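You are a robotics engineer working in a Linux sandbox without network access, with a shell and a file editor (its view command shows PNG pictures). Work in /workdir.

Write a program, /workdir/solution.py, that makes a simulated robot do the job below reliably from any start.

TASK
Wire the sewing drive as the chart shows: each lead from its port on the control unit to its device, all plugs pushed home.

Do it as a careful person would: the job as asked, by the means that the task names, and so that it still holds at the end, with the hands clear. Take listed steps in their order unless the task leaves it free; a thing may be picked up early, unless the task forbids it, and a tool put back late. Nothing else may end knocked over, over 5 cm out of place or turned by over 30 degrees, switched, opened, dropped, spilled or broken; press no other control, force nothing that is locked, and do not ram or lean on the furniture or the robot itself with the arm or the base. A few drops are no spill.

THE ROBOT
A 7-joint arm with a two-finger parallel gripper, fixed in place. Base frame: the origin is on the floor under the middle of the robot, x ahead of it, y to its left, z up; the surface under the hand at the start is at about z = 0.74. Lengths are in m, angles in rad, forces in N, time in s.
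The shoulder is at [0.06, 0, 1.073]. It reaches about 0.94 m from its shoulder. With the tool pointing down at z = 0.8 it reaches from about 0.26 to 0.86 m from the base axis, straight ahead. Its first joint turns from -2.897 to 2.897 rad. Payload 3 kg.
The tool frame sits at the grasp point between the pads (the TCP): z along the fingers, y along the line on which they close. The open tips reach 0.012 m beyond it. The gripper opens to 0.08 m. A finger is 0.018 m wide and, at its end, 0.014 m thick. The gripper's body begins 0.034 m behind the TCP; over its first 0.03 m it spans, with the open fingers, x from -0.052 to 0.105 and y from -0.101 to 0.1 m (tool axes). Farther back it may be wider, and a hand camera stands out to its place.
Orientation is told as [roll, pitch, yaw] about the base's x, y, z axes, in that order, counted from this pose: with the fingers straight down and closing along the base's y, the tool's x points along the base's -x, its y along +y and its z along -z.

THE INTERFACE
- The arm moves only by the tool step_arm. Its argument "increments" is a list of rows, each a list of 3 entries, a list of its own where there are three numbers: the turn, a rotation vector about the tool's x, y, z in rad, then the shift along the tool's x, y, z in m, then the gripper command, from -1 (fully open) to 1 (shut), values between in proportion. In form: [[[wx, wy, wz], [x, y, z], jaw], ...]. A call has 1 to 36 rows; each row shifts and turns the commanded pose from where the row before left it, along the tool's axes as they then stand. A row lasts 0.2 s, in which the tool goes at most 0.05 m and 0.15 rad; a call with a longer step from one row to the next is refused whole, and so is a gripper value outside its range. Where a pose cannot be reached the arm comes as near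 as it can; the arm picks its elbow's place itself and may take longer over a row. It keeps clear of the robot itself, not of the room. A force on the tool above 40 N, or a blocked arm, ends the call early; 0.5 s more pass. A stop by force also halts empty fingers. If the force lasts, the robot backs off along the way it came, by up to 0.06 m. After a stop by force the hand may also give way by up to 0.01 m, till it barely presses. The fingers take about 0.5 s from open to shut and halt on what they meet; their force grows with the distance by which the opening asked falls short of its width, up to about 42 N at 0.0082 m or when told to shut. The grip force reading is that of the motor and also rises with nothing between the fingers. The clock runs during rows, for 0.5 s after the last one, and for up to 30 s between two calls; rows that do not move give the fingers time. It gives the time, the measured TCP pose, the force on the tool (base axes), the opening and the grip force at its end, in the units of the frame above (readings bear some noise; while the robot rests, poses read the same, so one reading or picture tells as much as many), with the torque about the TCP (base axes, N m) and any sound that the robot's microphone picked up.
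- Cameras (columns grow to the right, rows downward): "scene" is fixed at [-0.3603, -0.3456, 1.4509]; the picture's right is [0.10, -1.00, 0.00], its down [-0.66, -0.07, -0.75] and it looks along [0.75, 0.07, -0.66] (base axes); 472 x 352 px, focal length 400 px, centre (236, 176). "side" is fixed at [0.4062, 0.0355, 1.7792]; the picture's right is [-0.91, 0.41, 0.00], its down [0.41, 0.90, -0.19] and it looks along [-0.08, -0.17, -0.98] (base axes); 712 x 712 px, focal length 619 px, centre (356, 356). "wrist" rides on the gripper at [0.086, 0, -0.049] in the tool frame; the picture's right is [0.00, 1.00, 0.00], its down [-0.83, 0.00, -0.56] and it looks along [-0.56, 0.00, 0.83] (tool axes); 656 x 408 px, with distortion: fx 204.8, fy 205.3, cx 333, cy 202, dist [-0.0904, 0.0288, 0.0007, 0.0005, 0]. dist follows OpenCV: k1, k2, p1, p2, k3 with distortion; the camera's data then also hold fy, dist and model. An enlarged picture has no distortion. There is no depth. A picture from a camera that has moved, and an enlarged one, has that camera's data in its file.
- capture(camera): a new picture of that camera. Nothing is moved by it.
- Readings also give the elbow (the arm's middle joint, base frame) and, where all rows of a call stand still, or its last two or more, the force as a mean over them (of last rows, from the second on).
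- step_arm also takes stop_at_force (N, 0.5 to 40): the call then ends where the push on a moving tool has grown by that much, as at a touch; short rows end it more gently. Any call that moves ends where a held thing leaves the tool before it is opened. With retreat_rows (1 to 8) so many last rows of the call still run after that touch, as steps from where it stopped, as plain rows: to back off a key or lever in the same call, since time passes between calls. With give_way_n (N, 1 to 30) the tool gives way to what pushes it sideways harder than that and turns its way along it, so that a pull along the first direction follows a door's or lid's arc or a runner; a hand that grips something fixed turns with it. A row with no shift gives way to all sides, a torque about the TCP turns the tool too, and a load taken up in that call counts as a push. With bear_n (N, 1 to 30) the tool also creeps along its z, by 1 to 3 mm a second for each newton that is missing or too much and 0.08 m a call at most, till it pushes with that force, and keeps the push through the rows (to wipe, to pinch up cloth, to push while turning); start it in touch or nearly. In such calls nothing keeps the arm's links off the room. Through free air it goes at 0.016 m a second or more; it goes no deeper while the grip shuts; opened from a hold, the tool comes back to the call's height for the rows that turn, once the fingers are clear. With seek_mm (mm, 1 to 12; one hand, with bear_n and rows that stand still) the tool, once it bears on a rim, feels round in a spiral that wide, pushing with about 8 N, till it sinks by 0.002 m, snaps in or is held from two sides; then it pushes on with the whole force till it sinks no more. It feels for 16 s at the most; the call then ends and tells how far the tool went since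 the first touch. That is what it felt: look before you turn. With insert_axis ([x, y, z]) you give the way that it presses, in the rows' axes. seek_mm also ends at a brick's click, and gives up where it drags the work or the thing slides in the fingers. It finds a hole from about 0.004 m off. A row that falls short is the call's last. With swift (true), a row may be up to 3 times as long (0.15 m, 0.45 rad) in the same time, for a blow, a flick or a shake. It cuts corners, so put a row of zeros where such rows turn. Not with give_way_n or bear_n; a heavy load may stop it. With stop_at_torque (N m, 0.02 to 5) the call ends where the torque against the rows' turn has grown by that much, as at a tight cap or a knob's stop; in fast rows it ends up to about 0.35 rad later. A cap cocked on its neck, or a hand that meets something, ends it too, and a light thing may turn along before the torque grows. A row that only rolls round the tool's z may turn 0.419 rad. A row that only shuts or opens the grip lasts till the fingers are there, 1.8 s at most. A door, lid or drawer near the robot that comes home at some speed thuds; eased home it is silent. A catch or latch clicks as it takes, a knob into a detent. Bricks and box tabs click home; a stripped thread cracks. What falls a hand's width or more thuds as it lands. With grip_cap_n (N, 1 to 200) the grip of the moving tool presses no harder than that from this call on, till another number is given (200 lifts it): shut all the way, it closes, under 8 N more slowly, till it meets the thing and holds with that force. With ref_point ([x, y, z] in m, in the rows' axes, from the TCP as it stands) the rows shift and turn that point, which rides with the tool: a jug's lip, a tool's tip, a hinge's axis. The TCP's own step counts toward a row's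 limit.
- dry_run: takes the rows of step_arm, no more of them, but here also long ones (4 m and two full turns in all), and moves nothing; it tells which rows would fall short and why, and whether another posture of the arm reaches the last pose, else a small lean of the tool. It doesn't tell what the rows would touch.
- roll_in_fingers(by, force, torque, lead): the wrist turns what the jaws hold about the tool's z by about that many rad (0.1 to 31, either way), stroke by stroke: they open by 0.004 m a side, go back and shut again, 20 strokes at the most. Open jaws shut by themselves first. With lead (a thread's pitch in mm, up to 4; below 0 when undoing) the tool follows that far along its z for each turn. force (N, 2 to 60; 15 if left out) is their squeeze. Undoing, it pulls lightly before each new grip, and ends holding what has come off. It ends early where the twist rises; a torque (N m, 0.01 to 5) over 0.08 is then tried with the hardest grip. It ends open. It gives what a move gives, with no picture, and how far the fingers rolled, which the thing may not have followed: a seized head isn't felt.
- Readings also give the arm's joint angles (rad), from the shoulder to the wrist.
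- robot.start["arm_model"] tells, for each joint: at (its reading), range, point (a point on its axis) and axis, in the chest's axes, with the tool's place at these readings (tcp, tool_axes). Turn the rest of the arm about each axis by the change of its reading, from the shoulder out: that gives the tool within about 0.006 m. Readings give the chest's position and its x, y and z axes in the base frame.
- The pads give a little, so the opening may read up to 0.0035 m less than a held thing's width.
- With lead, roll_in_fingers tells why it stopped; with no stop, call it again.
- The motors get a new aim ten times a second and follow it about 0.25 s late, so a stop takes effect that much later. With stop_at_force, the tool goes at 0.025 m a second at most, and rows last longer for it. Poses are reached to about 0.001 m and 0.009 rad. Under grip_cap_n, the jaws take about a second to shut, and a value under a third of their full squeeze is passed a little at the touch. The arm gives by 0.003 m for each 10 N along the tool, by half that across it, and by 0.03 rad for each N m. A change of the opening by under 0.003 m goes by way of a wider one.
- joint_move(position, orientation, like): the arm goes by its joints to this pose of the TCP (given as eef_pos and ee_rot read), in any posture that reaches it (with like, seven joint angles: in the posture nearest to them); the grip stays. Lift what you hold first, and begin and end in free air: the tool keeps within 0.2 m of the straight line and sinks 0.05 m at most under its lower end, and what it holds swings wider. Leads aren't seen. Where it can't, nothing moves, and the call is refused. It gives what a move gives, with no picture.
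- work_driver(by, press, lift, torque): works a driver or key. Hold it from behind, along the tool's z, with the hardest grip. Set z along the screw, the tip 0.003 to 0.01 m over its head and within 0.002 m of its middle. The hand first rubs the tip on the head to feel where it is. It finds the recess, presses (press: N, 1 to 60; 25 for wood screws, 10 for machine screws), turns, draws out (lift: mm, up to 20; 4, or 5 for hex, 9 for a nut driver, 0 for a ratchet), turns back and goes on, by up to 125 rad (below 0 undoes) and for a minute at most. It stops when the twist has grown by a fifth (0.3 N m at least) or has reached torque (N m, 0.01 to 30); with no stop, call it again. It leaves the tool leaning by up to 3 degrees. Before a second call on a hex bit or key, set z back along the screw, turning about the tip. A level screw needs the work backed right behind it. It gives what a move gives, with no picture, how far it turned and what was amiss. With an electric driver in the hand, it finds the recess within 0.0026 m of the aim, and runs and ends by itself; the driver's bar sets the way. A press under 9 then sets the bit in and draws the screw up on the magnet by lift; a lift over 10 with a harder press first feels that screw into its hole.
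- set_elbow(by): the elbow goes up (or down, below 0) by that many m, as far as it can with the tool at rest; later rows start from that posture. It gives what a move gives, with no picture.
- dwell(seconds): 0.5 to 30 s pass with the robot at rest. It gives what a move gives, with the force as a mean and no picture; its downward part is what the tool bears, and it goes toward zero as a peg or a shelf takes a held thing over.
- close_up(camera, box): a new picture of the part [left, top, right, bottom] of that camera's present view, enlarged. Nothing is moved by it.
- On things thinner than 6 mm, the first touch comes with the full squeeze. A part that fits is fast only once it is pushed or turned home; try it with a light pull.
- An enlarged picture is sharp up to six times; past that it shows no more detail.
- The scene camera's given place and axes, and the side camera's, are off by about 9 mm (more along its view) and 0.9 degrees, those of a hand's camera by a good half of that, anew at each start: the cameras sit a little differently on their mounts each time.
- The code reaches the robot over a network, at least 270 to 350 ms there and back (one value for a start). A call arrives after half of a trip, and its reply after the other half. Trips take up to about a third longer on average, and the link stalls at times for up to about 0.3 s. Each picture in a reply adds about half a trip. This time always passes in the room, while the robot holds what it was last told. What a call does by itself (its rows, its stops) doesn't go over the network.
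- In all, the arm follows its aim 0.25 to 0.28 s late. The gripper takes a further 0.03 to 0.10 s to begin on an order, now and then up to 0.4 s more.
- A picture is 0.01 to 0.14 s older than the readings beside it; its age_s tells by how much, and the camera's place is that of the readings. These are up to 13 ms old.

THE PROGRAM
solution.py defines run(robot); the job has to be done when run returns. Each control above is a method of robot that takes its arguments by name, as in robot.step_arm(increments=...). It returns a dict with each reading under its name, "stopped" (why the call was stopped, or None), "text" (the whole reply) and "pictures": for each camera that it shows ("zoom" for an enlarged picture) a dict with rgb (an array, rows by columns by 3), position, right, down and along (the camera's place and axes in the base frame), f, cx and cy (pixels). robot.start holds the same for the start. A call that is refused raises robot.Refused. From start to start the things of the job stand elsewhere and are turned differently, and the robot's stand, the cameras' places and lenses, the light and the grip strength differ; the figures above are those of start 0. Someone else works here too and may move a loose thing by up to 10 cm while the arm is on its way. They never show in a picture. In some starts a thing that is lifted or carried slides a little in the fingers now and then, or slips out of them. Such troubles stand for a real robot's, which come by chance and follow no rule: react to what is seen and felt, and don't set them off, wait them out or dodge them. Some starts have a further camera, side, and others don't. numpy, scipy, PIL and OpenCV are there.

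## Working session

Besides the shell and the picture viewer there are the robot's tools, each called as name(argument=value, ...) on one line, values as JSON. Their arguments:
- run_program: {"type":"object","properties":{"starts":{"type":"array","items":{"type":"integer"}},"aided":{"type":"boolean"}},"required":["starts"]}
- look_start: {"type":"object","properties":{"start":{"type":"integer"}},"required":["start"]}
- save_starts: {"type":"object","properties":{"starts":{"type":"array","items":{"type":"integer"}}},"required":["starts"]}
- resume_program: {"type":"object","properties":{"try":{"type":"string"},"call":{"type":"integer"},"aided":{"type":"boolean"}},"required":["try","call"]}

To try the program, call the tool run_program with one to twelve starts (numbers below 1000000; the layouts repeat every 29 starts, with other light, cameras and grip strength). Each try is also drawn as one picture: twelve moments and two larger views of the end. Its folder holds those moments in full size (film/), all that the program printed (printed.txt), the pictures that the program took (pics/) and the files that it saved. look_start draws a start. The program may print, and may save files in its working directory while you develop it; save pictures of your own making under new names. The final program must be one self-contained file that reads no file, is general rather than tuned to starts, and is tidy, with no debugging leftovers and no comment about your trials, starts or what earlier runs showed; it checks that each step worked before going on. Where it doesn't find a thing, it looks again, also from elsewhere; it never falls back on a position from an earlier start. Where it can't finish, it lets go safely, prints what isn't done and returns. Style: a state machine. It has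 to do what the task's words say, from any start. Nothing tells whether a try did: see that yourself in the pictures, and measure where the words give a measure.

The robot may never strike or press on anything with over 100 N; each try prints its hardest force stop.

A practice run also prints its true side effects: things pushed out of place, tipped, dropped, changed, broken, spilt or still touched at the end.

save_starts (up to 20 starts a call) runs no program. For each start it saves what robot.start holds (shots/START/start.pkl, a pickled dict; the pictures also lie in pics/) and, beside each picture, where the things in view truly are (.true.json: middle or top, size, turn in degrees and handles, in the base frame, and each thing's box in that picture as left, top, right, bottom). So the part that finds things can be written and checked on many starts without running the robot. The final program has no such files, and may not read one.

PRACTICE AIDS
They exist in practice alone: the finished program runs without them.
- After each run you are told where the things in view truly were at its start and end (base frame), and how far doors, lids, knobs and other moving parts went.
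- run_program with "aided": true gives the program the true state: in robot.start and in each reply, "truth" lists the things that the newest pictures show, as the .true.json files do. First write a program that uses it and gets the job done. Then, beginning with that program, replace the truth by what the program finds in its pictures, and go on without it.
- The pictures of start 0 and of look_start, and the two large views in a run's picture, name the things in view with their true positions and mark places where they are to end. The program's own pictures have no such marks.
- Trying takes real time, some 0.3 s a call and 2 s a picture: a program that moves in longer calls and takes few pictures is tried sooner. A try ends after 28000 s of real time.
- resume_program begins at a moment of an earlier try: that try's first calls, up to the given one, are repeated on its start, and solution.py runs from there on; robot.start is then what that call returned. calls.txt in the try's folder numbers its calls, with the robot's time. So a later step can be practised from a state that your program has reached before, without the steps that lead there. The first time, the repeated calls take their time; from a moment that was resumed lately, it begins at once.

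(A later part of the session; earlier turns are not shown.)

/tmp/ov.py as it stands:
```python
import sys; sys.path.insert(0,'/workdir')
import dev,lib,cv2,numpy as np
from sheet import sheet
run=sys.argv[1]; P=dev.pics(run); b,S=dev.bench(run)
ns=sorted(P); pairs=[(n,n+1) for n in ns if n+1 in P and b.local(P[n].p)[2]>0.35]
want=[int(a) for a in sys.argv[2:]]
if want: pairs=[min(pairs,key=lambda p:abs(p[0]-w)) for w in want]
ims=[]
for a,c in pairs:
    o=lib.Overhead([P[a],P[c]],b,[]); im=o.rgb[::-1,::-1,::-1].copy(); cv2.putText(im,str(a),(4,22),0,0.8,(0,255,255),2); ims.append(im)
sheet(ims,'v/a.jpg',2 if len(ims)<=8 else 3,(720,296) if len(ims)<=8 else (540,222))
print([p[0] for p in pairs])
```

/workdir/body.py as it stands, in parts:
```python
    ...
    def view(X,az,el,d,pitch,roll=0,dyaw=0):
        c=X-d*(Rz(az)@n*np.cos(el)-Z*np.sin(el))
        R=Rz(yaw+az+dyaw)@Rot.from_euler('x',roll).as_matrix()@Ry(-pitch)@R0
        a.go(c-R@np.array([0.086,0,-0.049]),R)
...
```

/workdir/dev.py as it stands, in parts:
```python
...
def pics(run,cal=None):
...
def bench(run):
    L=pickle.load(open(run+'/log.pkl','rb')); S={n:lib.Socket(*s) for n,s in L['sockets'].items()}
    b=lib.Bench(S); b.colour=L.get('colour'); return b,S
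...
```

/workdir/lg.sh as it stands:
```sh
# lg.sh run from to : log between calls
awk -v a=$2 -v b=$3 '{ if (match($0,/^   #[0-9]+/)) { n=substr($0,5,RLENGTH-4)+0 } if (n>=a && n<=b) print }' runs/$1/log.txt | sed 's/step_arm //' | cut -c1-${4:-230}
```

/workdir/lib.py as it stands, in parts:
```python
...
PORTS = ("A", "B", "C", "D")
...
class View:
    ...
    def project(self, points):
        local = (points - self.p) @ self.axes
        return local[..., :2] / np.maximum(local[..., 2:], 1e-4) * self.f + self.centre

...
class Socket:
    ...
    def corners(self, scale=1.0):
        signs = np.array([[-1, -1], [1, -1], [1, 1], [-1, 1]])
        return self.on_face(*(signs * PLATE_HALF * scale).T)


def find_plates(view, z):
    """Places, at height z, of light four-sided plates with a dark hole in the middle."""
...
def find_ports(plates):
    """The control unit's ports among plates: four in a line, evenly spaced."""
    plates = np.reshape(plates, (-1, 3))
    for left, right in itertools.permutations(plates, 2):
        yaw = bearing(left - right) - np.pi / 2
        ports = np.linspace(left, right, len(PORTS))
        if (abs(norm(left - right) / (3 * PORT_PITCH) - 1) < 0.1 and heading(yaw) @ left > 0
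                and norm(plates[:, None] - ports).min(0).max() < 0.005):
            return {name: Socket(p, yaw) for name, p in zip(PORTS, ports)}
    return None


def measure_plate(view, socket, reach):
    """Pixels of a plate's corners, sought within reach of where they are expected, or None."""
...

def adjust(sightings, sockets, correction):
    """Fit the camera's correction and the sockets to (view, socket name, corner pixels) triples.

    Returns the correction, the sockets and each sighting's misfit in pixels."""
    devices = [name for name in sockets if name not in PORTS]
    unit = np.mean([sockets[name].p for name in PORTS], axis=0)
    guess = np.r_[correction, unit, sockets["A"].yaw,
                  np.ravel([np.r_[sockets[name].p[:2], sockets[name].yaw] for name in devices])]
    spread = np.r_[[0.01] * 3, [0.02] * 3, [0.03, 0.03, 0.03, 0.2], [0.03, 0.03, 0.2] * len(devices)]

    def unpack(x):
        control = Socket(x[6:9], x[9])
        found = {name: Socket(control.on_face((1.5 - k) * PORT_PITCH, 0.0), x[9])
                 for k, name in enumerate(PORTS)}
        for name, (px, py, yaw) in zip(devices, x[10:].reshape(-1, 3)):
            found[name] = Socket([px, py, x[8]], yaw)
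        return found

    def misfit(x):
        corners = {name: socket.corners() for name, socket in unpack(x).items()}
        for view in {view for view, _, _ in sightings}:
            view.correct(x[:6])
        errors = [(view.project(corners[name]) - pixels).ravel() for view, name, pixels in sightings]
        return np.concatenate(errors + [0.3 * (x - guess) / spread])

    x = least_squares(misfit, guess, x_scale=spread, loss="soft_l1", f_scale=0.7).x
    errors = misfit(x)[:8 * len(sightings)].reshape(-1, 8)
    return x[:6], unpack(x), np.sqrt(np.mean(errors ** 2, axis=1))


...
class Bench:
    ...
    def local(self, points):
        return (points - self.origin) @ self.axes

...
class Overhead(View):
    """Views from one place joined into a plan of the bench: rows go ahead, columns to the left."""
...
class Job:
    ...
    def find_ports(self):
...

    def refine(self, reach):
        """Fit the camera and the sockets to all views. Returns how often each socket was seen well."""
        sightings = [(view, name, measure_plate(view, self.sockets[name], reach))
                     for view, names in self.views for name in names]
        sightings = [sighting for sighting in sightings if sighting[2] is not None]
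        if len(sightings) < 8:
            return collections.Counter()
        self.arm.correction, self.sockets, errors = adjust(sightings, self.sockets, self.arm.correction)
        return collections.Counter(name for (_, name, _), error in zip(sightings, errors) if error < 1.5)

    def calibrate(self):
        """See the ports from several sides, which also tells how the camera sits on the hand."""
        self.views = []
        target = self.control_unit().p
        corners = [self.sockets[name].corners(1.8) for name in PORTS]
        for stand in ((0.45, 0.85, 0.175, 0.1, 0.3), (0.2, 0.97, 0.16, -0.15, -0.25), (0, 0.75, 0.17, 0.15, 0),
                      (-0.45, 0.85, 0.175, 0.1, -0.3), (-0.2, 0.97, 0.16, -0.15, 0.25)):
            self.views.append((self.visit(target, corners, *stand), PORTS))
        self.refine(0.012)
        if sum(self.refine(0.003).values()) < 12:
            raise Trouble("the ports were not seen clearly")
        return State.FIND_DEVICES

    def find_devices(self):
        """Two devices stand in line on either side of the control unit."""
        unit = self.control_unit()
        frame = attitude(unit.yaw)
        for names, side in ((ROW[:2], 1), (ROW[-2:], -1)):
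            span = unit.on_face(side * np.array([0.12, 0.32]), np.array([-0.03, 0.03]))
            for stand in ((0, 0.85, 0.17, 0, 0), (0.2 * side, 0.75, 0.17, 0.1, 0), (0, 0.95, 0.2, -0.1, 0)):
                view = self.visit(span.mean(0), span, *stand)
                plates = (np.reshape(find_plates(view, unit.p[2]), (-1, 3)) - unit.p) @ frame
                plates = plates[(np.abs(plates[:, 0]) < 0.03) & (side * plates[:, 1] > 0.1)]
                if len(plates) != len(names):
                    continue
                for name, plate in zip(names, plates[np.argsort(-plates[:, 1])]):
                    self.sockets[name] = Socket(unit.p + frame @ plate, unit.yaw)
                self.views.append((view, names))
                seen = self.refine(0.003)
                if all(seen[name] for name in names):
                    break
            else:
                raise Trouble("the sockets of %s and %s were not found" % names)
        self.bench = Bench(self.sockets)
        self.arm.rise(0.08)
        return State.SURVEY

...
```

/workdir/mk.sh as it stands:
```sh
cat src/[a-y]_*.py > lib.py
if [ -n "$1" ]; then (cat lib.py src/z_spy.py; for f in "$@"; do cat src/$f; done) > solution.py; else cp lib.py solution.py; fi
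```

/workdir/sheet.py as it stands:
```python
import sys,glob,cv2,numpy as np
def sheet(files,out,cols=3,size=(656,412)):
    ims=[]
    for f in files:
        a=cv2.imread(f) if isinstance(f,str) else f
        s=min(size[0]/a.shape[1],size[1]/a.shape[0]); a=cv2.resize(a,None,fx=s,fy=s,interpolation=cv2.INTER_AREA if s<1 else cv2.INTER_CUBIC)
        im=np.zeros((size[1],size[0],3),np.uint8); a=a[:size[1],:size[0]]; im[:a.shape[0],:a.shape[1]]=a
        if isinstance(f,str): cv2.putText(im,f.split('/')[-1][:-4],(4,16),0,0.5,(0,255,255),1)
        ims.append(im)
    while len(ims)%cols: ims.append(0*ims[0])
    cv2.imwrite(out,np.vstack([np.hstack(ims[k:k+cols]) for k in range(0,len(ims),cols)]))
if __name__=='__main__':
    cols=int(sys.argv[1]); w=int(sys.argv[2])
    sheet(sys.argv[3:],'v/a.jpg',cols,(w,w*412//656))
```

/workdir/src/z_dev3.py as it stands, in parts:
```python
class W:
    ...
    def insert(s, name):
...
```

```bash
cd /workdir && cat > ed.py <<'E'
def sub(f,a,b):
    f='src/'+f; s=open(f).read(); assert s.count(a)==1,(f,a,s.count(a)); open(f,'w').write(s.replace(a,b))
def cut(f,a,b,new):
    f='src/'+f; s=open(f).read(); i=s.index(a); j=s.index(b,i) if b else len(s); open(f,'w').write(s[:i]+new+s[j:])
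E
python3 - <<'E'
from ed import *
F='c_sockets.py'
sub(F,"- 1) < 0.1 and","- 1) < 0.18 and")
sub(F,'''def adjust(sightings, sockets, correction):
    """Fit the camera's correction and the sockets to (view, socket name, corner pixels) triples.

    Returns''','''def adjust(sightings, sockets, correction, scale=1.0):
    """Fit the camera's correction and the sockets to (view, socket name, corner pixels) triples.

    With a scale of 0 the pixels stand for the plates' middles.
    Returns''')
sub(F,"socket.corners() for name","socket.corners(scale) for name")
F='g_job.py'
sub(F,"    def refine(self, reach):","    def refine(self):")
sub(F,"self.sockets[name], reach))","self.sockets[name], 0.003))")
sub(F,"""        self.refine(0.012)
        if sum(self.refine(0.003).values()) < 12:
""","""        middles = [(view, name, view.project(socket.corners(0.0))) for view, _ in self.views
                   for name, socket in (find_ports(find_plates(view, target[2])) or {}).items()]
        if len(middles) >= 12:
            self.arm.correction, self.sockets, _ = adjust(middles, self.sockets, self.arm.correction, 0.0)
        self.refine()
        if sum(self.refine().values()) < 12:
""")
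sub(F,"seen = self.refine(0.003)","seen = self.refine()")
E
sh mk.sh z_dev5.py; cat > /tmp/cal3.py <<'E'
import sys,glob; sys.path.insert(0,'/workdir')
import dev,lib,numpy as np
from lib import *
from multiprocessing import Pool
def f(r):
    P=dev.pics(r,np.zeros(6)); z=0.776; ns=sorted(P)[:6]
    S=find_ports(find_plates(P[ns[0]],z)); cal=np.zeros(6)
    if not S: return r+' none'
    mid=[(P[n],k,P[n].project(s.corners(0.0))) for n in ns[1:] for k,s in (find_ports(find_plates(P[n],z)) or {}).items()]
    cal,S,e=adjust(mid,S,cal,0.0); o='%s %d %s'%(r[5:],len(mid),(cal*1e3).round(1))
    for _ in range(2):
        sg=[(P[n],k,measure_plate(P[n],S[k],0.003)) for n in ns[1:] for k in PORTS]; sg=[s for s in sg if s[2] is not None]
        cal,S,e=adjust(sg,S,cal); o+=' %d'%(e<1.5).sum()
    return o+' %s z %.1f'%((cal*1e3).round(1),S['A'].p[2]*1e3)
print('\n'.join(Pool(8).map(f,sorted(glob.glob('runs/018*')+glob.glob('runs/014*')))))
E
python3 /tmp/cal3.py
```

```text
014_start0 16 [-3.1  0.1 -8.3 -2.2 -3.2  5.1] 14 16 [-4.  -0.7 -9.3 -3.3  2.2  4.4] z 776.0
014_start6 16 [-5.5 -0.   2.4  0.7  3.1 -4. ] 16 18 [-5.5  0.1  1.1 -0.   2.6 -2.9] z 776.1
014_start8 12 [ -1.1   5.9   1.8 -11.   -6.6   9.4] 12 14 [ -0.6   3.1   1.4 -10.8  -5.8   6.2] z 776.0
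018_start10 20 [ 1.7  0.2  3.6  6.8 -0.   2.4] 19 19 [ 1.9 -0.   2.4  5.9 -1.3  2. ] z 775.7
018_start11 20 [  4.   -8.1  -0.3  -2.   -1.1 -14.5] 18 18 [  5.8  -8.2  -1.5  -2.5 -11.9 -13.7] z 775.8
018_start12 20 [-5.1  0.1  1.3  4.  -3.9  3.5] 18 18 [-4.7  0.2  0.1  4.2 -6.   3.3] z 776.2
018_start13 20 [-0.6 -0.1  0.6  2.   0.9  4.1] 20 20 [-0.9 -0.3 -0.6  0.5  2.8  3.6] z 776.2
018_start14 12 [ -1.    7.2  -4.5 -15.9  -3.4   1.1] 12 12 [ -1.9   3.3  -4.4 -15.5   1.6   0.6] z 776.2
018_start15 20 [ 2.2 -1.3  7.3  7.5 -0.4  7.5] 19 19 [ 1.4 -1.2  6.   7.1  4.7  7.3] z 775.8
018_start16 16 [-2.7  0.1 -1.7  1.8  0.1  3.5] 19 19 [-2.3 -0.  -3.  -0.2 -2.6  2.6] z 775.6
018_start17 20 [-5.4 -2.9 -0.1 -2.5  3.9 -2.5] 18 18 [-5.1 -3.5 -1.2 -3.8  1.9 -2.1] z 775.5
018_start18 20 [ 0.  -0.5  8.3  3.5  3.3 -3.4] 18 18 [-0.3 -0.3  6.9  4.5  5.7 -3.5] z 775.8
018_start19 20 [ 1.9 -0.7  7.6  9.7  1.9 -3.2] 18 18 [ 2.2 -0.6  6.3  9.3 -0.1 -3.6] z 775.6
018_start20 20 [ 1.6  0.5  3.3  6.   3.7 -3.6] 18 18 [ 1.4  0.1  2.1  3.5  4.6 -4.2] z 775.8
018_start21 20 [  4.4  -3.2  -5.1  -2.4   2.4 -14.8] 18 18 [  5.7  -2.9  -6.3  -0.9  -5.2 -14. ] z 775.8
```

```bash
cd /workdir && grep -v '^   #\|^STATE\|fit\|truth' runs/018_start11/log.txt | cut -c1-160 | sed -n '/take red/,$p' | head -48; sh lg.sh 018_start11 312 317 330; python3 /tmp/ov.py runs/018_start11 130 160 185 210 240 265 295 320
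```

```text
    take red motor
    gap 9.1
    lead green [(-74, 300, -9), (-76, 205, 7)] bend [-216.0, 255.0] len 300 {}
    lead yellow [(-78, -74, -27), (-83, -153, 16)] bend [-217.0, -101.0] len 304 {}
    lead red [(-69, 39, -3)] bend [-163.0, 138.0] len 356 {}
    lead blue [(-78, -211, -18), (-79, -287, 15)] bend [-214.0, -244.0] len 304 {}
    take red C
    gap 9.3
    lead green [(-74, 300, -9), (-76, 206, 7)] bend [-216.0, 255.0] len 300 {}
    lead yellow [(-78, -74, -27), (-83, -153, 16)] bend [-217.0, -101.0] len 304 {}
    lead blue [(-78, -211, -18), (-79, -287, 15)] bend [-214.0, -244.0] len 304 {}
    plan ready ['green', 'yellow', 'blue'] stuck [] []
    take yellow lamp
    gap 6.0
    lead green [(-74, 300, -9), (-76, 206, 7)] bend [-216.0, 255.0] len 300 {}
    lead yellow [(-78, -71, -34)] bend [-164.0, -134.0] len 360 {}
    lead blue [(-78, -210, -18), (-79, -287, 15)] bend [-214.0, -244.0] len 304 {}
    take yellow B
    gap 5.8
    lead green [(-74, 300, -9), (-76, 205, 7)] bend [-216.0, 255.0] len 300 {}
    lead blue [(-78, -211, -18), (-79, -287, 14)] bend [-214.0, -244.0] len 304 {}
    plan ready ['green', 'blue'] stuck [] []
    take blue lift
    gap 6.8
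    lead green [(-74, 300, -9), (-76, 205, 7)] bend [-216.0, 255.0] len 302 {}
    lead blue [(-76, -205, -38)] bend [-164.0, -253.0] len 366 {}
    take blue D
    gap 6.6
    lead green [(-74, 300, -9), (-76, 205, 7)] bend [-216.0, 255.0] len 300 {}
    plan ready ['green'] stuck [] []
    take green treadle
    gap 0.6
    lead green [(-71, 198, 16)] bend [-170.0, 272.0] len 356 {}
    carry green [-0.16   0.183  0.022] handle [-0.132  0.186] 4 s 0.124
    lead green [(-111, 151, -26)] bend [-172.0, 284.0] len 352 {}
    take green A
    gap 9.5
TROUBLE PUSH_HOME a move was cut short
    lead green [(3, 67, -2)] bend [-119.0, 193.0] len 370 {'red': 3}
TROUBLE CHOOSE the free green plug cannot be taken
    lead green [(-9, 68, -4)] bend [-119.0, 193.0] len 368 {'red': 4}
TROUBLE CHOOSE the free green plug cannot be taken
    lead green [(-9, 68, -4)] bend [-119.0, 193.0] len 370 {'red': 4}
TROUBLE CHOOSE the free green plug cannot be taken
    lead green [(-9, 68, -4)] bend [-119.0, 193.0] len 370 {'red': 3}
TROUBLE CHOOSE the free green plug cannot be taken
    lead green [(-9, 68, -4)] bend [-119.0, 193.0] len 370 {'red': 3}
TROUBLE CHOOSE the free green plug cannot be taken
   #312 close_up wrist
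    fit green met 0.91 at [-31.7  66.1  36.2] d [-0. -0.  0.] rot [0.001 0.001 0.001]
      truth [-30.8  66.2  36.2] 90
STATE ENTER_SOCKET 312
   #313 t=577.9 p=[0.2463, 0.481, 0.785] q=[1.0, 0.46, 0.13, 2.37, -0.57, 0.2, 0.88] F=[-4.1, -0.9, -0.1] w=0.0164 
    gap 9.5
STATE PUSH_HOME 313
   #314 t=580.1 p=[0.251, 0.4859, 0.7851] q=[0.99, 0.47, 0.15, 2.35, -0.56, 0.22, 0.86] F=[-14.8, -13.1, 5.8] w=0.0164 
   #315 t=582.9 p=[0.2503, 0.4853, 0.7844] q=[0.99, 0.47, 0.14, 2.35, -0.57, 0.21, 0.87] F=[-1.3, 0.9, 1.0] w=0.0244 ['mean force: [-1.16, 0.35, 0.28]']
   #316 t=585.5 p=[0.256, 0.4912, 0.8246] q=[0.92, 0.38, 0.23, 2.36, -0.48, 0.3, 0.79] F=[-3.6, 0.5, -2.5] w=0.0242 
TROUBLE PUSH_HOME a move was cut short
STATE RECOVER 316
   #317 t=586.6 p=[0.2562, 0.4911, 0.8245] q=[0.92, 0.38, 0.23, 2.36, -0.48, 0.3, 0.78] F=[-3.8, 0.0, -1.0] w=0.0247 ['mean force: [-3.6, 0.41, -1.25]']
[136, 156, 183, 210, 233, 259, 300, 320]
```

View /workdir/v/a.jpg

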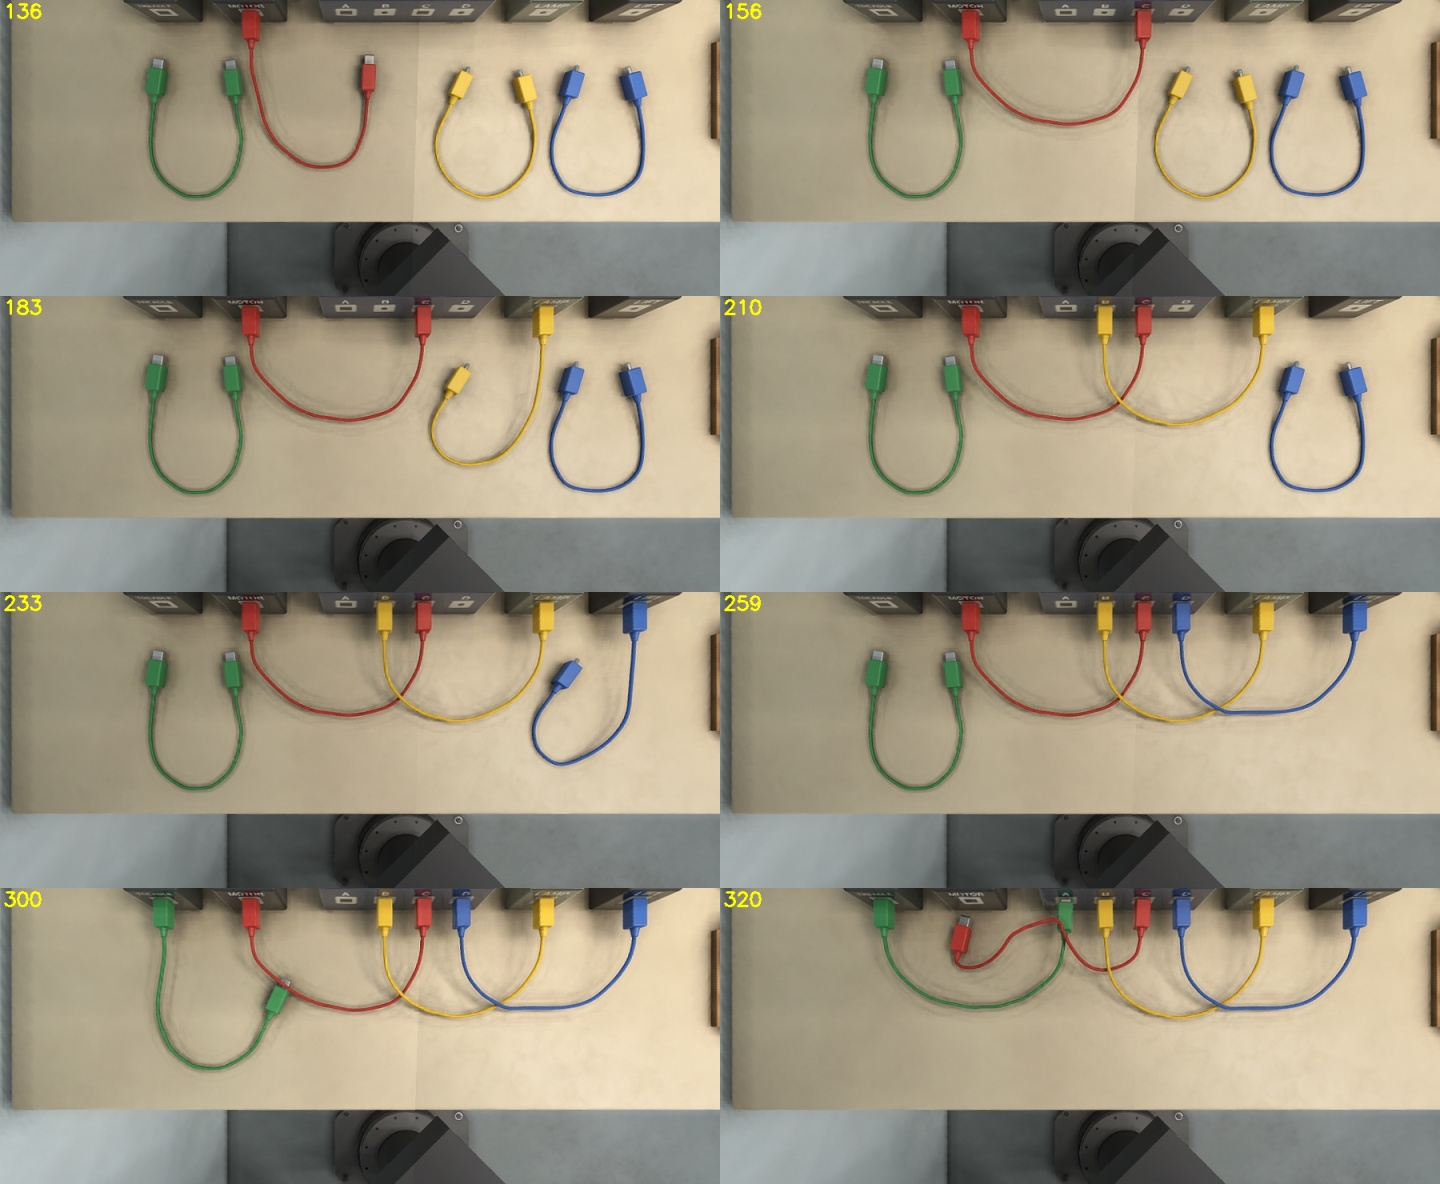

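```bash
cd /workdir && cat > /tmp/ov2.py <<'E'
import sys; sys.path.insert(0,'/workdir')
import dev,lib,cv2,numpy as np
from sheet import sheet
ims=[]
for a in sys.argv[1:]:
    run,ws=a.split(':'); run='runs/'+run.replace('/','_start'); P=dev.pics(run); b,S=dev.bench(run)
    pairs=[(n,n+1) for n in sorted(P) if n+1 in P and b.local(P[n].p)[2]>0.35]
    for w in ws.split(','):
        n,c=pairs[int(w[1:])] if w[0]=='i' else min(pairs,key=lambda p:abs(p[0]-int(w)))
        o=lib.Overhead([P[n],P[c]],b,[]); im=o.rgb[::-1,::-1,::-1].copy(); cv2.putText(im,'%s %d'%(a.split(':')[0],n),(4,360),0,0.8,(0,255,255),2); ims.append(im)
sheet(ims,'v/a.jpg',2 if len(ims)<=6 else 3,(720,296) if len(ims)<=6 else (560,230))
E
python3 /tmp/ov2.py 018/13:i-4,i-3,i-1 018/20:i-4,i-3,i-1 018/21:i0,i1,i2,i3,i4,i5; for r in 13 20; do grep -v '^   #\|^STATE\|fit\|truth' runs/018_start$r/log.txt | cut -c1-160 | sed -n '/take blue lift/,$p' | grep -v green; done;  grep -v '^   #\|^STATE\|fit\|truth' runs/018_start21/log.txt | cut -c1-180 | head -42
```

```text
    take blue lift
    gap 1.4
    lead blue [(-88, -188, -33)] bend [-166.0, -258.0] len 360 {}
    carry blue [-0.16  -0.173  0.022] handle [-0.148 -0.163] 5 s 0.124
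    lead blue [(-96, -156, 2)] bend [-168.0, -270.0] len 354 {'yellow': 2}
    carry blue [-0.144 -0.183  0.022] handle [-0.157 -0.167] 28 s 0.124
    lead blue [(-83, -185, -20)] bend [-167.0, -272.0] len 358 {}
    carry blue [-0.185 -0.166  0.022] handle [-0.144 -0.175] 15 s 0.124
    lead blue [(-132, -131, 23)] bend [-169.0, -270.0] len 348 {}
    take blue D
    gap 0.4
    gap 7.8
    gap 10.0
END 8 troubles 0 calls 389
    take blue lift
    gap 5.6
    lead blue [(-71, -198, -42)] bend [-162.0, -246.0] len 364 {}
    carry blue [-0.16  -0.172  0.022] handle [-0.128 -0.163] -13 s 0.124
    lead blue [(-96, -149, 11)] bend [-167.0, -266.0] len 356 {'yellow': 3}
    carry blue [-0.145 -0.182  0.022] handle [-0.157 -0.164] 21 s 0.124
    lead blue [(-84, -169, -10)] bend [-166.0, -265.0] len 356 {}
    carry blue [-0.186 -0.165  0.022] handle [-0.146 -0.167] 9 s 0.124
    lead blue [(-141, -123, 32)] bend [-168.0, -265.0] len 348 {}
    take blue D
    gap 5.9
    gap 9.1
    gap 8.8
    gap 1.7
END 8 troubles 1 calls 403
shoulder?
    lead green [(-73, 77, -37), (-164, -12, -32)] bend [-224.0, 121.0] len 304 {}
    lead yellow [(-131, 346, 32), (-64, 235, 32)] bend [-215.0, 217.0] len 300 {}
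    lead red [(-132, -117, -28), (-193, -231, -28)] bend [-280.0, -109.0] len 302 {}
    lead blue [(-93, 157, 5), (-83, 18, 2)] bend [-219.0, 78.0] len 306 {'green': 7}
    plan ready [] stuck [] [('yellow', 0.255), ('red', 0.4), ('yellow', -0.105), ('green', 0.255), ('blue', -0.25), ('red', 0.08)]
    carry yellow [-0.215  0.255  0.025] handle [-0.215  0.217] 117 s -0.0
    lead green [(-73, 77, -37), (-164, -12, -32)] bend [-224.0, 121.0] len 304 {}
    lead yellow [(-75, 301, -11), (-77, 201, 5)] bend [-216.0, 255.0] len 300 {}
    lead red [(-132, -116, -28), (-193, -231, -28)] bend [-279.0, -109.0] len 300 {}
    lead blue [(-93, 157, 6), (-83, 18, 3)] bend [-219.0, 76.0] len 308 {'green': 7}
    plan ready [] stuck [] [('red', 0.4), ('yellow', -0.105), ('green', 0.255), ('blue', -0.25), ('red', 0.08)]
    carry red [-0.171  0.346  0.025] handle [-0.275 -0.18 ] 133 s -0.075
TROUBLE PINCH_CABLE the red cable was missed
    lead green [(-73, 77, -37), (-164, -12, -32)] bend [-224.0, 121.0] len 304 {}
    lead yellow [(-75, 300, -11), (-77, 201, 5)] bend [-216.0, 255.0] len 300 {}
    lead red [(-132, -116, -28), (-193, -231, -28)] bend [-280.0, -109.0] len 300 {}
    lead blue [(-94, 157, 6), (-83, 18, 3)] bend [-219.0, 76.0] len 308 {'green': 7}
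    plan ready [] stuck [] [('red', 0.4), ('yellow', -0.105), ('green', 0.255), ('blue', -0.25), ('red', 0.08)]
    carry red [-0.146  0.4    0.025] handle [-0.196 -0.083] -26 s 0.1
TROUBLE CARRY_LEAD a move was cut short
    lead green [(-73, 76, -40), (-164, -11, -34)] bend [-223.0, 121.0] len 304 {}
    lead yellow [(-75, 301, -12)] bend [-216.0, 256.0] len 302 {}
    lead red [(-3, 256, -2)] bend 0 len 0 {}
    lead blue [(-93, 156, 2), (-84, 18, 4)] bend [-219.0, 78.0] len 308 {'green': 7}
    plan ready [] stuck [] [('yellow', -0.105), ('green', 0.255), ('blue', -0.25)]
    carry yellow [-0.205 -0.105  0.05 ] handle [-0.216  0.256] 87 s 0.001
    lead green [(-73, 77, -37), (-164, -12, -32)] bend [-224.0, 121.0] len 304 {}
    lead yellow [] bend [-215.0, -97.0] len 304 {}
    lead red [(-18, 20, 58), (-48, 8, -114)] bend [-7.0, 121.0] len 98 {}
    lead blue [(-93, 157, 6), (-83, 18, 3)] bend [-219.0, 77.0] len 308 {'green': 7}
    plan ready [] stuck ['red'] None
TROUBLE CHOOSE a lead is out of reach
    lead green [(-73, 77, -37), (-164, -12, -31)] bend [-224.0, 121.0] len 304 {}
    lead yellow [] bend [-215.0, -97.0] len 304 {}
    lead red [(-19, 20, 58), (-48, 8, -114)] bend [-12.0, 118.0] len 96 {}
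    lead blue [(-93, 157, 5), (-83, 18, 3)] bend [-219.0, 78.0] len 306 {'green': 7}
    plan ready [] stuck ['red'] None
TROUBLE CHOOSE a lead is out of reach
    lead green [(-73, 77, -37), (-164, -12, -32)] bend [-224.0, 121.0] len 304 {}
    lead yellow [] bend [-215.0, -98.0] len 304 {}
    lead red [(-19, 20, 58), (-48, 8, -114)] bend [-12.0, 117.0] len 96 {}
```

View /workdir/v/a.jpg

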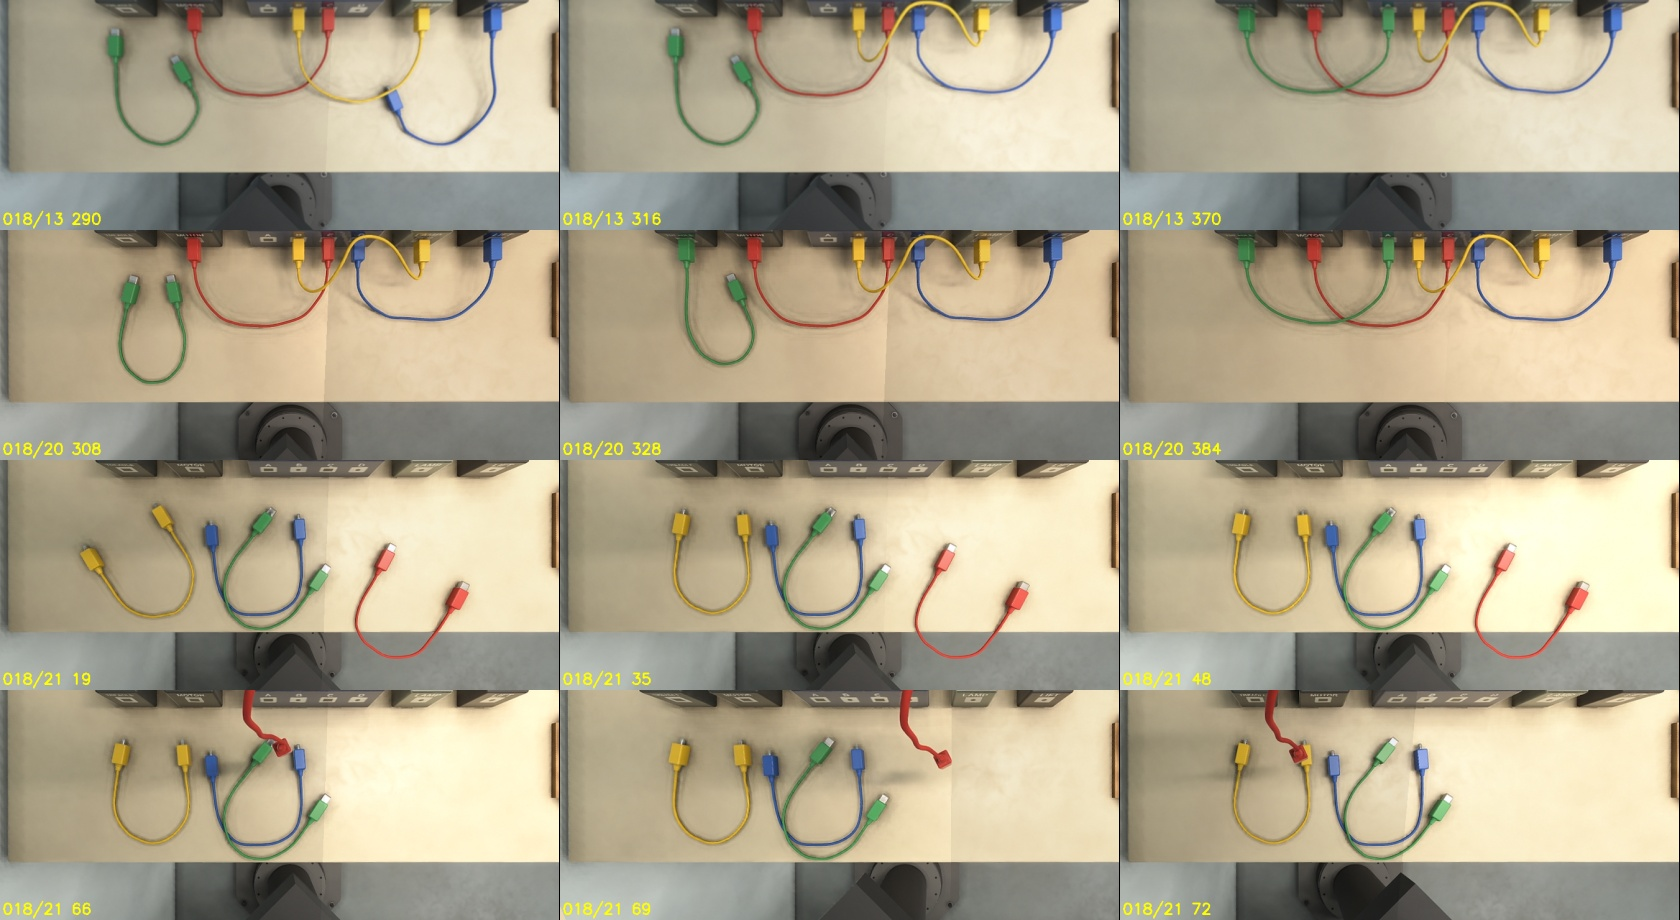

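```bash
cd /workdir && X="s/the force on the tool changed by as much as was asked/FORCE/; s/the commanded pose is now the measured one//; s/.stops so far: [0-9]*, the hardest at 40 N.//"; sh lg.sh 018_start21 37 66 400 | grep -v 'lead \|STATE' | sed "$X" | cut -c1-330; echo; sh lg.sh 018_start17 55 66 500 | grep -v 'lead \|STATE' | sed "$X"| cut -c1-380; echo;  sh lg.sh 018_start16 48 52 300| grep -v 'lead \|STATE'; echo; sh lg.sh 018_start10 195 204 300 | grep -v 'STATE'| sed "$X"; echo; sh lg.sh 018_start14 279 284 400| grep -v 'lead \|STATE'| sed "$X"; python3 -c "
import dev,lib
b,S=dev.bench('runs/018_start21'); print(b.local(lib.SHOULDER),b.yaw)"
```

```text
   #37 joint_move t=81.3 p=[0.0243, -0.2799, 0.9103] q=[-1.41, -0.37, -0.32, 2.87, -0.14, 0.93, -3.12] F=[0.3, 0.8, -0.1] w=0.0224 
   #38 t=83.1 p=[0.0254, -0.2791, 0.7981] q=[-1.31, 0.06, -0.36, 2.9, 0.06, 0.46, -3.26] F=[0.0, -0.4, -1.0] w=0.0181 
   #39 close_up wrist
   #40 t=85.4 p=[0.0204, -0.2794, 0.7722] q=[-1.48, 0.17, -0.14, 2.97, 0.31, 0.12, -3.46] F=[-0.7, 0.0, 0.5] w=0.0181 
   #41 t=87.8 p=[0.0217, -0.2798, 0.7588] q=[-1.76, 0.26, 0.11, 3.0, 0.2, -0.13, -3.39] F=[-0.5, 0.5, 0.7] w=0.0181 
   #42 t=89.2 p=[0.0211, -0.2795, 0.7542] q=[-1.74, 0.29, 0.09, 3.0, 0.2, -0.15, -3.39] F=[0.3, -0.9, -0.9] w=0.0181 
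   #43 t=90.3 p=[0.021, -0.2794, 0.7536] q=[-1.74, 0.29, 0.09, 3.0, 0.2, -0.15, -3.39] F=[0.5, 0.4, -0.7] w=0.0181 
   #44 t=92.2 p=[0.0212, -0.2794, 0.7539] q=[-1.76, 0.29, 0.1, 3.0, 0.19, -0.14, -3.38] F=[-0.2, 0.3, -0.1] w=0.0003 ['mean force: [0.17, 0.08, 0.03]']
TROUBLE PINCH_CABLE the red cable was missed
   #45 t=93.8 p=[0.0212, -0.2794, 0.7539] q=[-1.76, 0.29, 0.1, 3.0, 0.19, -0.14, -3.38] F=[0.8, -0.9, -0.7] w=0.0258 ['mean force: [-0.22, 0.16, 0.08]']
   #46 t=96.5 p=[0.0213, -0.2805, 0.9197] q=[-1.54, -0.39, -0.18, 2.87, -0.09, 0.94, -3.17] F=[-0.3, 0.5, 0.3] w=0.0258 
   #47 joint_move t=101.8 p=[0.3278, -0.2572, 1.0844] q=[-0.79, -0.33, 0.02, 2.34, 0.01, 1.48, 0.01] F=[0.4, -0.9, -0.5] w=0.0258 
   #48 close_up wrist
   #49 close_up wrist
    plan ready [] stuck [] [('red', 0.4), ('yellow', -0.105), ('green', 0.255), ('blue', -0.25), ('red', 0.08)]
    carry red [-0.146  0.4    0.025] handle [-0.196 -0.083] -26 s 0.1
   #50 joint_move t=109.2 p=[0.1488, -0.2676, 0.9099] q=[-1.45, -0.36, 0.22, 2.87, 0.09, 0.92, -0.09] F=[0.2, 0.1, 1.0] w=0.0258 
   #51 t=111.1 p=[0.1468, -0.267, 0.7996] q=[-1.47, 0.05, 0.2, 2.9, -0.04, 0.46, 0.01] F=[-0.2, 0.4, 0.3] w=0.0176 
   #52 close_up wrist
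   #53 t=113.3 p=[0.15, -0.2677, 0.7722] q=[-1.4, 0.17, 0.09, 2.97, -0.2, 0.11, 0.13] F=[-0.6, 0.4, 0.3] w=0.0176 
   #54 t=115.8 p=[0.148, -0.2668, 0.7579] q=[-1.2, 0.27, -0.12, 3.0, -0.25, -0.13, 0.17] F=[0.3, -0.1, -0.4] w=0.0176 
   #55 t=117.0 p=[0.1481, -0.267, 0.7541] q=[-1.2, 0.29, -0.12, 3.0, -0.25, -0.14, 0.17] F=[1.0, -0.2, 0.1] w=0.0176 
   #56 t=118.1 p=[0.1487, -0.2679, 0.7536] q=[-1.19, 0.3, -0.13, 3.0, -0.24, -0.16, 0.17] F=[-0.2, 0.0, -0.1] w=0.0176 
   #57 t=120.2 p=[0.1487, -0.2678, 0.7535] q=[-1.18, 0.3, -0.13, 3.0, -0.24, -0.16, 0.17] F=[0.7, 0.2, 0.3] w=0.0034 ['mean force: [0.0, -0.31, -0.09]']
   #58 t=125.3 p=[0.1136, -0.3379, 1.1168] q=[-1.64, -0.69, 0.19, 2.58, 0.13, 1.25, -0.3] F=[-0.1, -0.2, -0.3] w=0.0035 
   #59 t=130.6 p=[0.4779, -0.0697, 1.0993] q=[-1.06, -0.58, 0.78, 2.4, 0.42, 1.21, -0.4] F=[0.1, -0.5, -0.7] w=0.0035 
   #60 t=135.5 p=[0.5287, 0.0344, 0.8007] q=[-2.2, -0.49, 2.39, 2.43, 0.79, 0.47, -0.38] F=[0.4, -0.3, -0.6] w=0.0035 ['the forearm leant on something, up to 59 N', 'stops so far: 1', 'stopped in row 21: the arm was blocked; ']
TROUBLE CARRY_LEAD a move was cut short
   #61 t=139.7 p=[0.4756, 0.0876, 0.8008] q=[-2.01, -0.4, 2.36, 2.57, 0.81, 0.39, -0.26] F=[0.5, -0.5, -0.3] w=0.0035 ['stops so far: 1']
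   #62 t=142.7 p=[0.4754, 0.0863, 0.7631] q=[-2.15, -0.5, 2.54, 2.52, 0.98, 0.34, -0.39] F=[-0.2, 0.2, -0.3] w=0.0035 ['the forearm leant on something, up to 20 N', 'stops so far: 2', 'stopped in row 10: the arm was blocked; ']
   #63 t=144.1 p=[0.4755, 0.0861, 0.7631] q=[-2.15, -0.5, 2.54, 2.52, 0.97, 0.34, -0.39] F=[-0.1, -0.1, -0.5] w=0.0263 ['mean force: [0.31, 0.05, 0.11]', 'the forearm leant on something, up to 14 N', 'stops so far: 2']
   #64 t=146.9 p=[0.4757, 0.0858, 0.9206] q=[-0.95, -0.26, 1.2, 2.62, 0.4, 0.65, 0.03] F=[-0.2, -0.1, -0.3] w=0.0263 ['the forearm leant on something, up to 14 N', 'stops so far: 2']
   #65 joint_move t=149.9 p=[0.3281, -0.2584, 1.0846] q=[-0.77, -0.32, 0.0, 2.34, 0.0, 1.48, 0.02] F=[0.1, 0.3, -0.1] w=0.0263 ['stops so far: 2']
   #66 close_up wrist

   #55 t=123.4 p=[0.0668, 0.4603, 0.7708] q=[1.18, 0.43, 0.3, 2.47, -0.45, 0.28, -0.51] F=[0.2, -0.7, -0.5] w=0.0174 
   #56 t=125.7 p=[0.0693, 0.4599, 0.7581] q=[1.2, 0.47, 0.26, 2.46, -0.48, 0.26, -0.49] F=[0.1, 0.0, -0.9] w=0.0174 
   #57 t=127.0 p=[0.068, 0.4611, 0.7541] q=[1.22, 0.48, 0.24, 2.45, -0.5, 0.25, -0.47] F=[-0.3, -0.2, -0.9] w=0.0174 
   #58 t=128.0 p=[0.069, 0.4599, 0.7529] q=[1.21, 0.48, 0.25, 2.46, -0.5, 0.24, -0.48] F=[0.2, 0.4, 0.2] w=0.0174 
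   #59 t=130.1 p=[0.0688, 0.4597, 0.7529] q=[1.21, 0.48, 0.25, 2.46, -0.5, 0.24, -0.48] F=[0.7, -0.3, 0.5] w=0.0032 ['mean force: [0.06, 0.14, 0.07]']
   #60 t=134.6 p=[0.1428, 0.5477, 1.0001] q=[0.9, 0.12, 0.53, 2.13, -0.07, 0.91, -0.92] F=[0.3, 0.1, -0.6] w=0.0032 
   #61 t=137.2 p=[0.2076, 0.4988, 0.9997] q=[0.81, 0.0, 0.48, 2.26, -0.01, 0.87, -1.08] F=[0.5, -0.4, -0.4] w=0.0032 
   #62 t=141.9 p=[0.1219, 0.4104, 0.7692] q=[1.1, 0.36, 0.22, 2.62, -0.43, 0.18, -0.63] F=[0.8, 0.0, 0.3] w=0.0032 [, 'stopped in row 20: the force on the tool passed its limit at 40 N (the readings are from after the stop); ']
TROUBLE CARRY_LEAD a move was cut short
   #63 t=142.9 p=[0.1201, 0.4088, 0.7693] q=[1.11, 0.36, 0.22, 2.63, -0.43, 0.17, -0.62] F=[1.3, 0.0, -0.7] w=0.0032 []
   #64 t=144.2 p=[0.1203, 0.4097, 0.7695] q=[1.1, 0.36, 0.22, 2.62, -0.43, 0.18, -0.63] F=[0.6, -0.1, -0.6] w=0.0032 [, "stopped in row 2: FORCE; the commanded pose now lies on the row's line, as far along as the tool got"]
   #65 t=145.7 p=[0.1203, 0.4097, 0.7695] q=[1.1, 0.36, 0.22, 2.62, -0.43, 0.18, -0.63] F=[0.1, 0.2, -0.2] w=0.0258 ['mean force: [0.15, -0.18, 0.05]', ]
   #66 t=148.3 p=[0.1199, 0.4103, 0.9198] q=[0.92, -0.15, 0.52, 2.67, 0.13, 0.61, -1.03] F=[-0.5, 0.2, 1.1] w=0.0258 []

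   #48 t=109.4 p=[-0.0896, 0.5475, 0.7649] q=[-0.71, -0.71, 2.59, 2.07, 0.71, 0.55, -0.99] F=[-0.4, -0.1, -0.7] w=0.0034 
   #49 t=110.8 p=[-0.0896, 0.5475, 0.765] q=[-0.71, -0.71, 2.59, 2.07, 0.71, 0.55, -0.99] F=[-0.2, -0.1, -1.0] w=0.0225 ['mean force: [0.13, -0.04, -0.06]']
   #50 t=113.2 p=[-0.0899, 0.5479, 0.9043] q=[-0.49, -0.43, 2.31, 2.13, 0.46, 0.76, -0.82] F=[-0.1, -0.7, 1.5] w=0.0225 
   REFUSED joint_move it found no way there; nothing moved
TROUBLE SURVEY it found no way there; nothing moved
   #51 t=114.7 p=[-0.0899, 0.548, 0.9041] q=[-0.49, -0.43, 2.31, 2.13, 0.46, 0.76, -0.82] F=[-0.2, -0.1, 0.6] w=0.0265 ['mean force: [0.19, -0.06, -0.08]']
   #52 t=116.1 p=[-0.09, 0.5477, 0.9204] q=[-0.49, -0.38, 2.31, 2.13, 0.4, 0.79, -0.79] F=[0.0, 0.4, 0.5] w=0.0265 

   #195 t=428.5 p=[0.3271, -0.2887, 0.9255] q=[-0.5, -0.25, -0.36, 2.8, -0.16, 0.49, 0.07] F=[-0.5, 0.2, 0.2] w=0.0262 
   #196 joint_move t=430.9 p=[0.364, -0.2208, 1.0847] q=[-0.56, -0.32, -0.09, 2.33, 0.02, 1.47, 0.14] F=[-0.2, -0.8, -0.6] w=0.0262 
   #197 close_up wrist
   #198 close_up wrist
    lead green [(-84, 298, -20), (-68, 222, 27)] bend [-211.0, 253.0] len 300 {}
    lead yellow [(-79, -66, -24), (-75, -133, 25)] bend [-214.0, -102.0] len 302 {}
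    lead blue [(-62, -170, 9), (-93, -288, 47)] bend [-200.0, -242.0] len 304 {}
    plan ready ['green', 'yellow', 'blue'] stuck [] []
    take yellow lamp
   #199 joint_move t=437.8 p=[0.2328, -0.3502, 0.9073] q=[-1.2, -0.18, 0.08, 2.79, 0.19, 0.46, -0.92] F=[-0.7, 0.2, -0.5] w=0.0262 
   #200 t=439.9 p=[0.2337, -0.3502, 0.8004] q=[-1.18, 0.2, 0.12, 2.76, 0.36, 0.11, -1.07] F=[-0.2, -0.5, -0.3] w=0.0301 
   #201 close_up wrist
    fit yellow met 0.92 at [ -76.2 -133.4    7.3] d [-0.8  0.1 -0.7] rot [-0.001  0.002  0.429]
      truth [ -76.6 -134.4    8.3] 90
   #202 t=442.2 p=[0.2303, -0.3509, 0.7734] q=[-1.28, 0.31, 0.21, 2.74, 0.42, 0.02, -1.15] F=[0.0, -0.4, 0.0] w=0.0301 
   #203 t=443.9 p=[0.2315, -0.3504, 0.769] q=[-1.25, 0.33, 0.19, 2.74, 0.41, 0.0, -1.13] F=[0.7, 0.1, 0.2] w=0.03 ["stopped in row 5: FORCE; the commanded pose now lies on the row's line, as far along as the tool got"]
TROUBLE GRASP_PLUG something lies under the fingers
   #204 t=445.1 p=[0.2315, -0.3504, 0.769] q=[-1.26, 0.33, 0.19, 2.74, 0.42, 0.0, -1.13] F=[0.0, 1.0, 0.0] w=0.0301 ['mean force: [0.07, 0.3, -0.01]']

   #279 close_up wrist
    fit blue met 0.76 at [-28.4 -66.3  36.5] d [0. 0. 0.] rot [-0.    -0.001  0.001]
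      truth [-24.3 -66.4  34. ] 94
   #280 t=592.8 p=[0.4041, 0.3106, 0.7831] q=[0.72, 0.38, 0.01, 2.57, 0.01, 0.06, -0.06] F=[0.9, -2.1, 4.0] w=0.0164 
   #281 close_up wrist
    fit blue met 0.76 at [-28.4 -65.8  36.1] d [0.  0.  0.1] rot [-0.001 -0.007 -0.004]
      truth [-25.  -65.6  34. ] 94
   #282 t=595.7 p=[0.4064, 0.3131, 0.7832] q=[0.71, 0.38, 0.02, 2.56, 0.01, 0.08, -0.06] F=[2.0, 0.2, 0.1] w=0.0163 ["stopped in row 7: FORCE; the commanded pose now lies on the row's line, as far along as the tool got"]
   #283 t=604.3 p=[0.409, 0.3135, 0.7845] q=[0.73, 0.38, 0.0, 2.54, -0.01, 0.12, -0.07] F=[1.3, 2.9, 0.6] w=0.0164 ['mean force: [-4.46, -6.23, 1.39]', 'the tool went since the first touch: [0.0026, 0.0002, 0.0012]', 'stopped in row 10: it sank and bears again, or is held from two sides; ']
TROUBLE ENTER_SOCKET the blue plug does not enter D
   #284 t=607.8 p=[0.3732, 0.277, 0.7855] q=[0.72, 0.3, 0.0, 2.7, -0.01, 0.04, -0.08] F=[0.8, 0.3, 0.3] w=0.0164 
[-0.4478338   0.04289223  0.33320182] -0.7856337513220611
```

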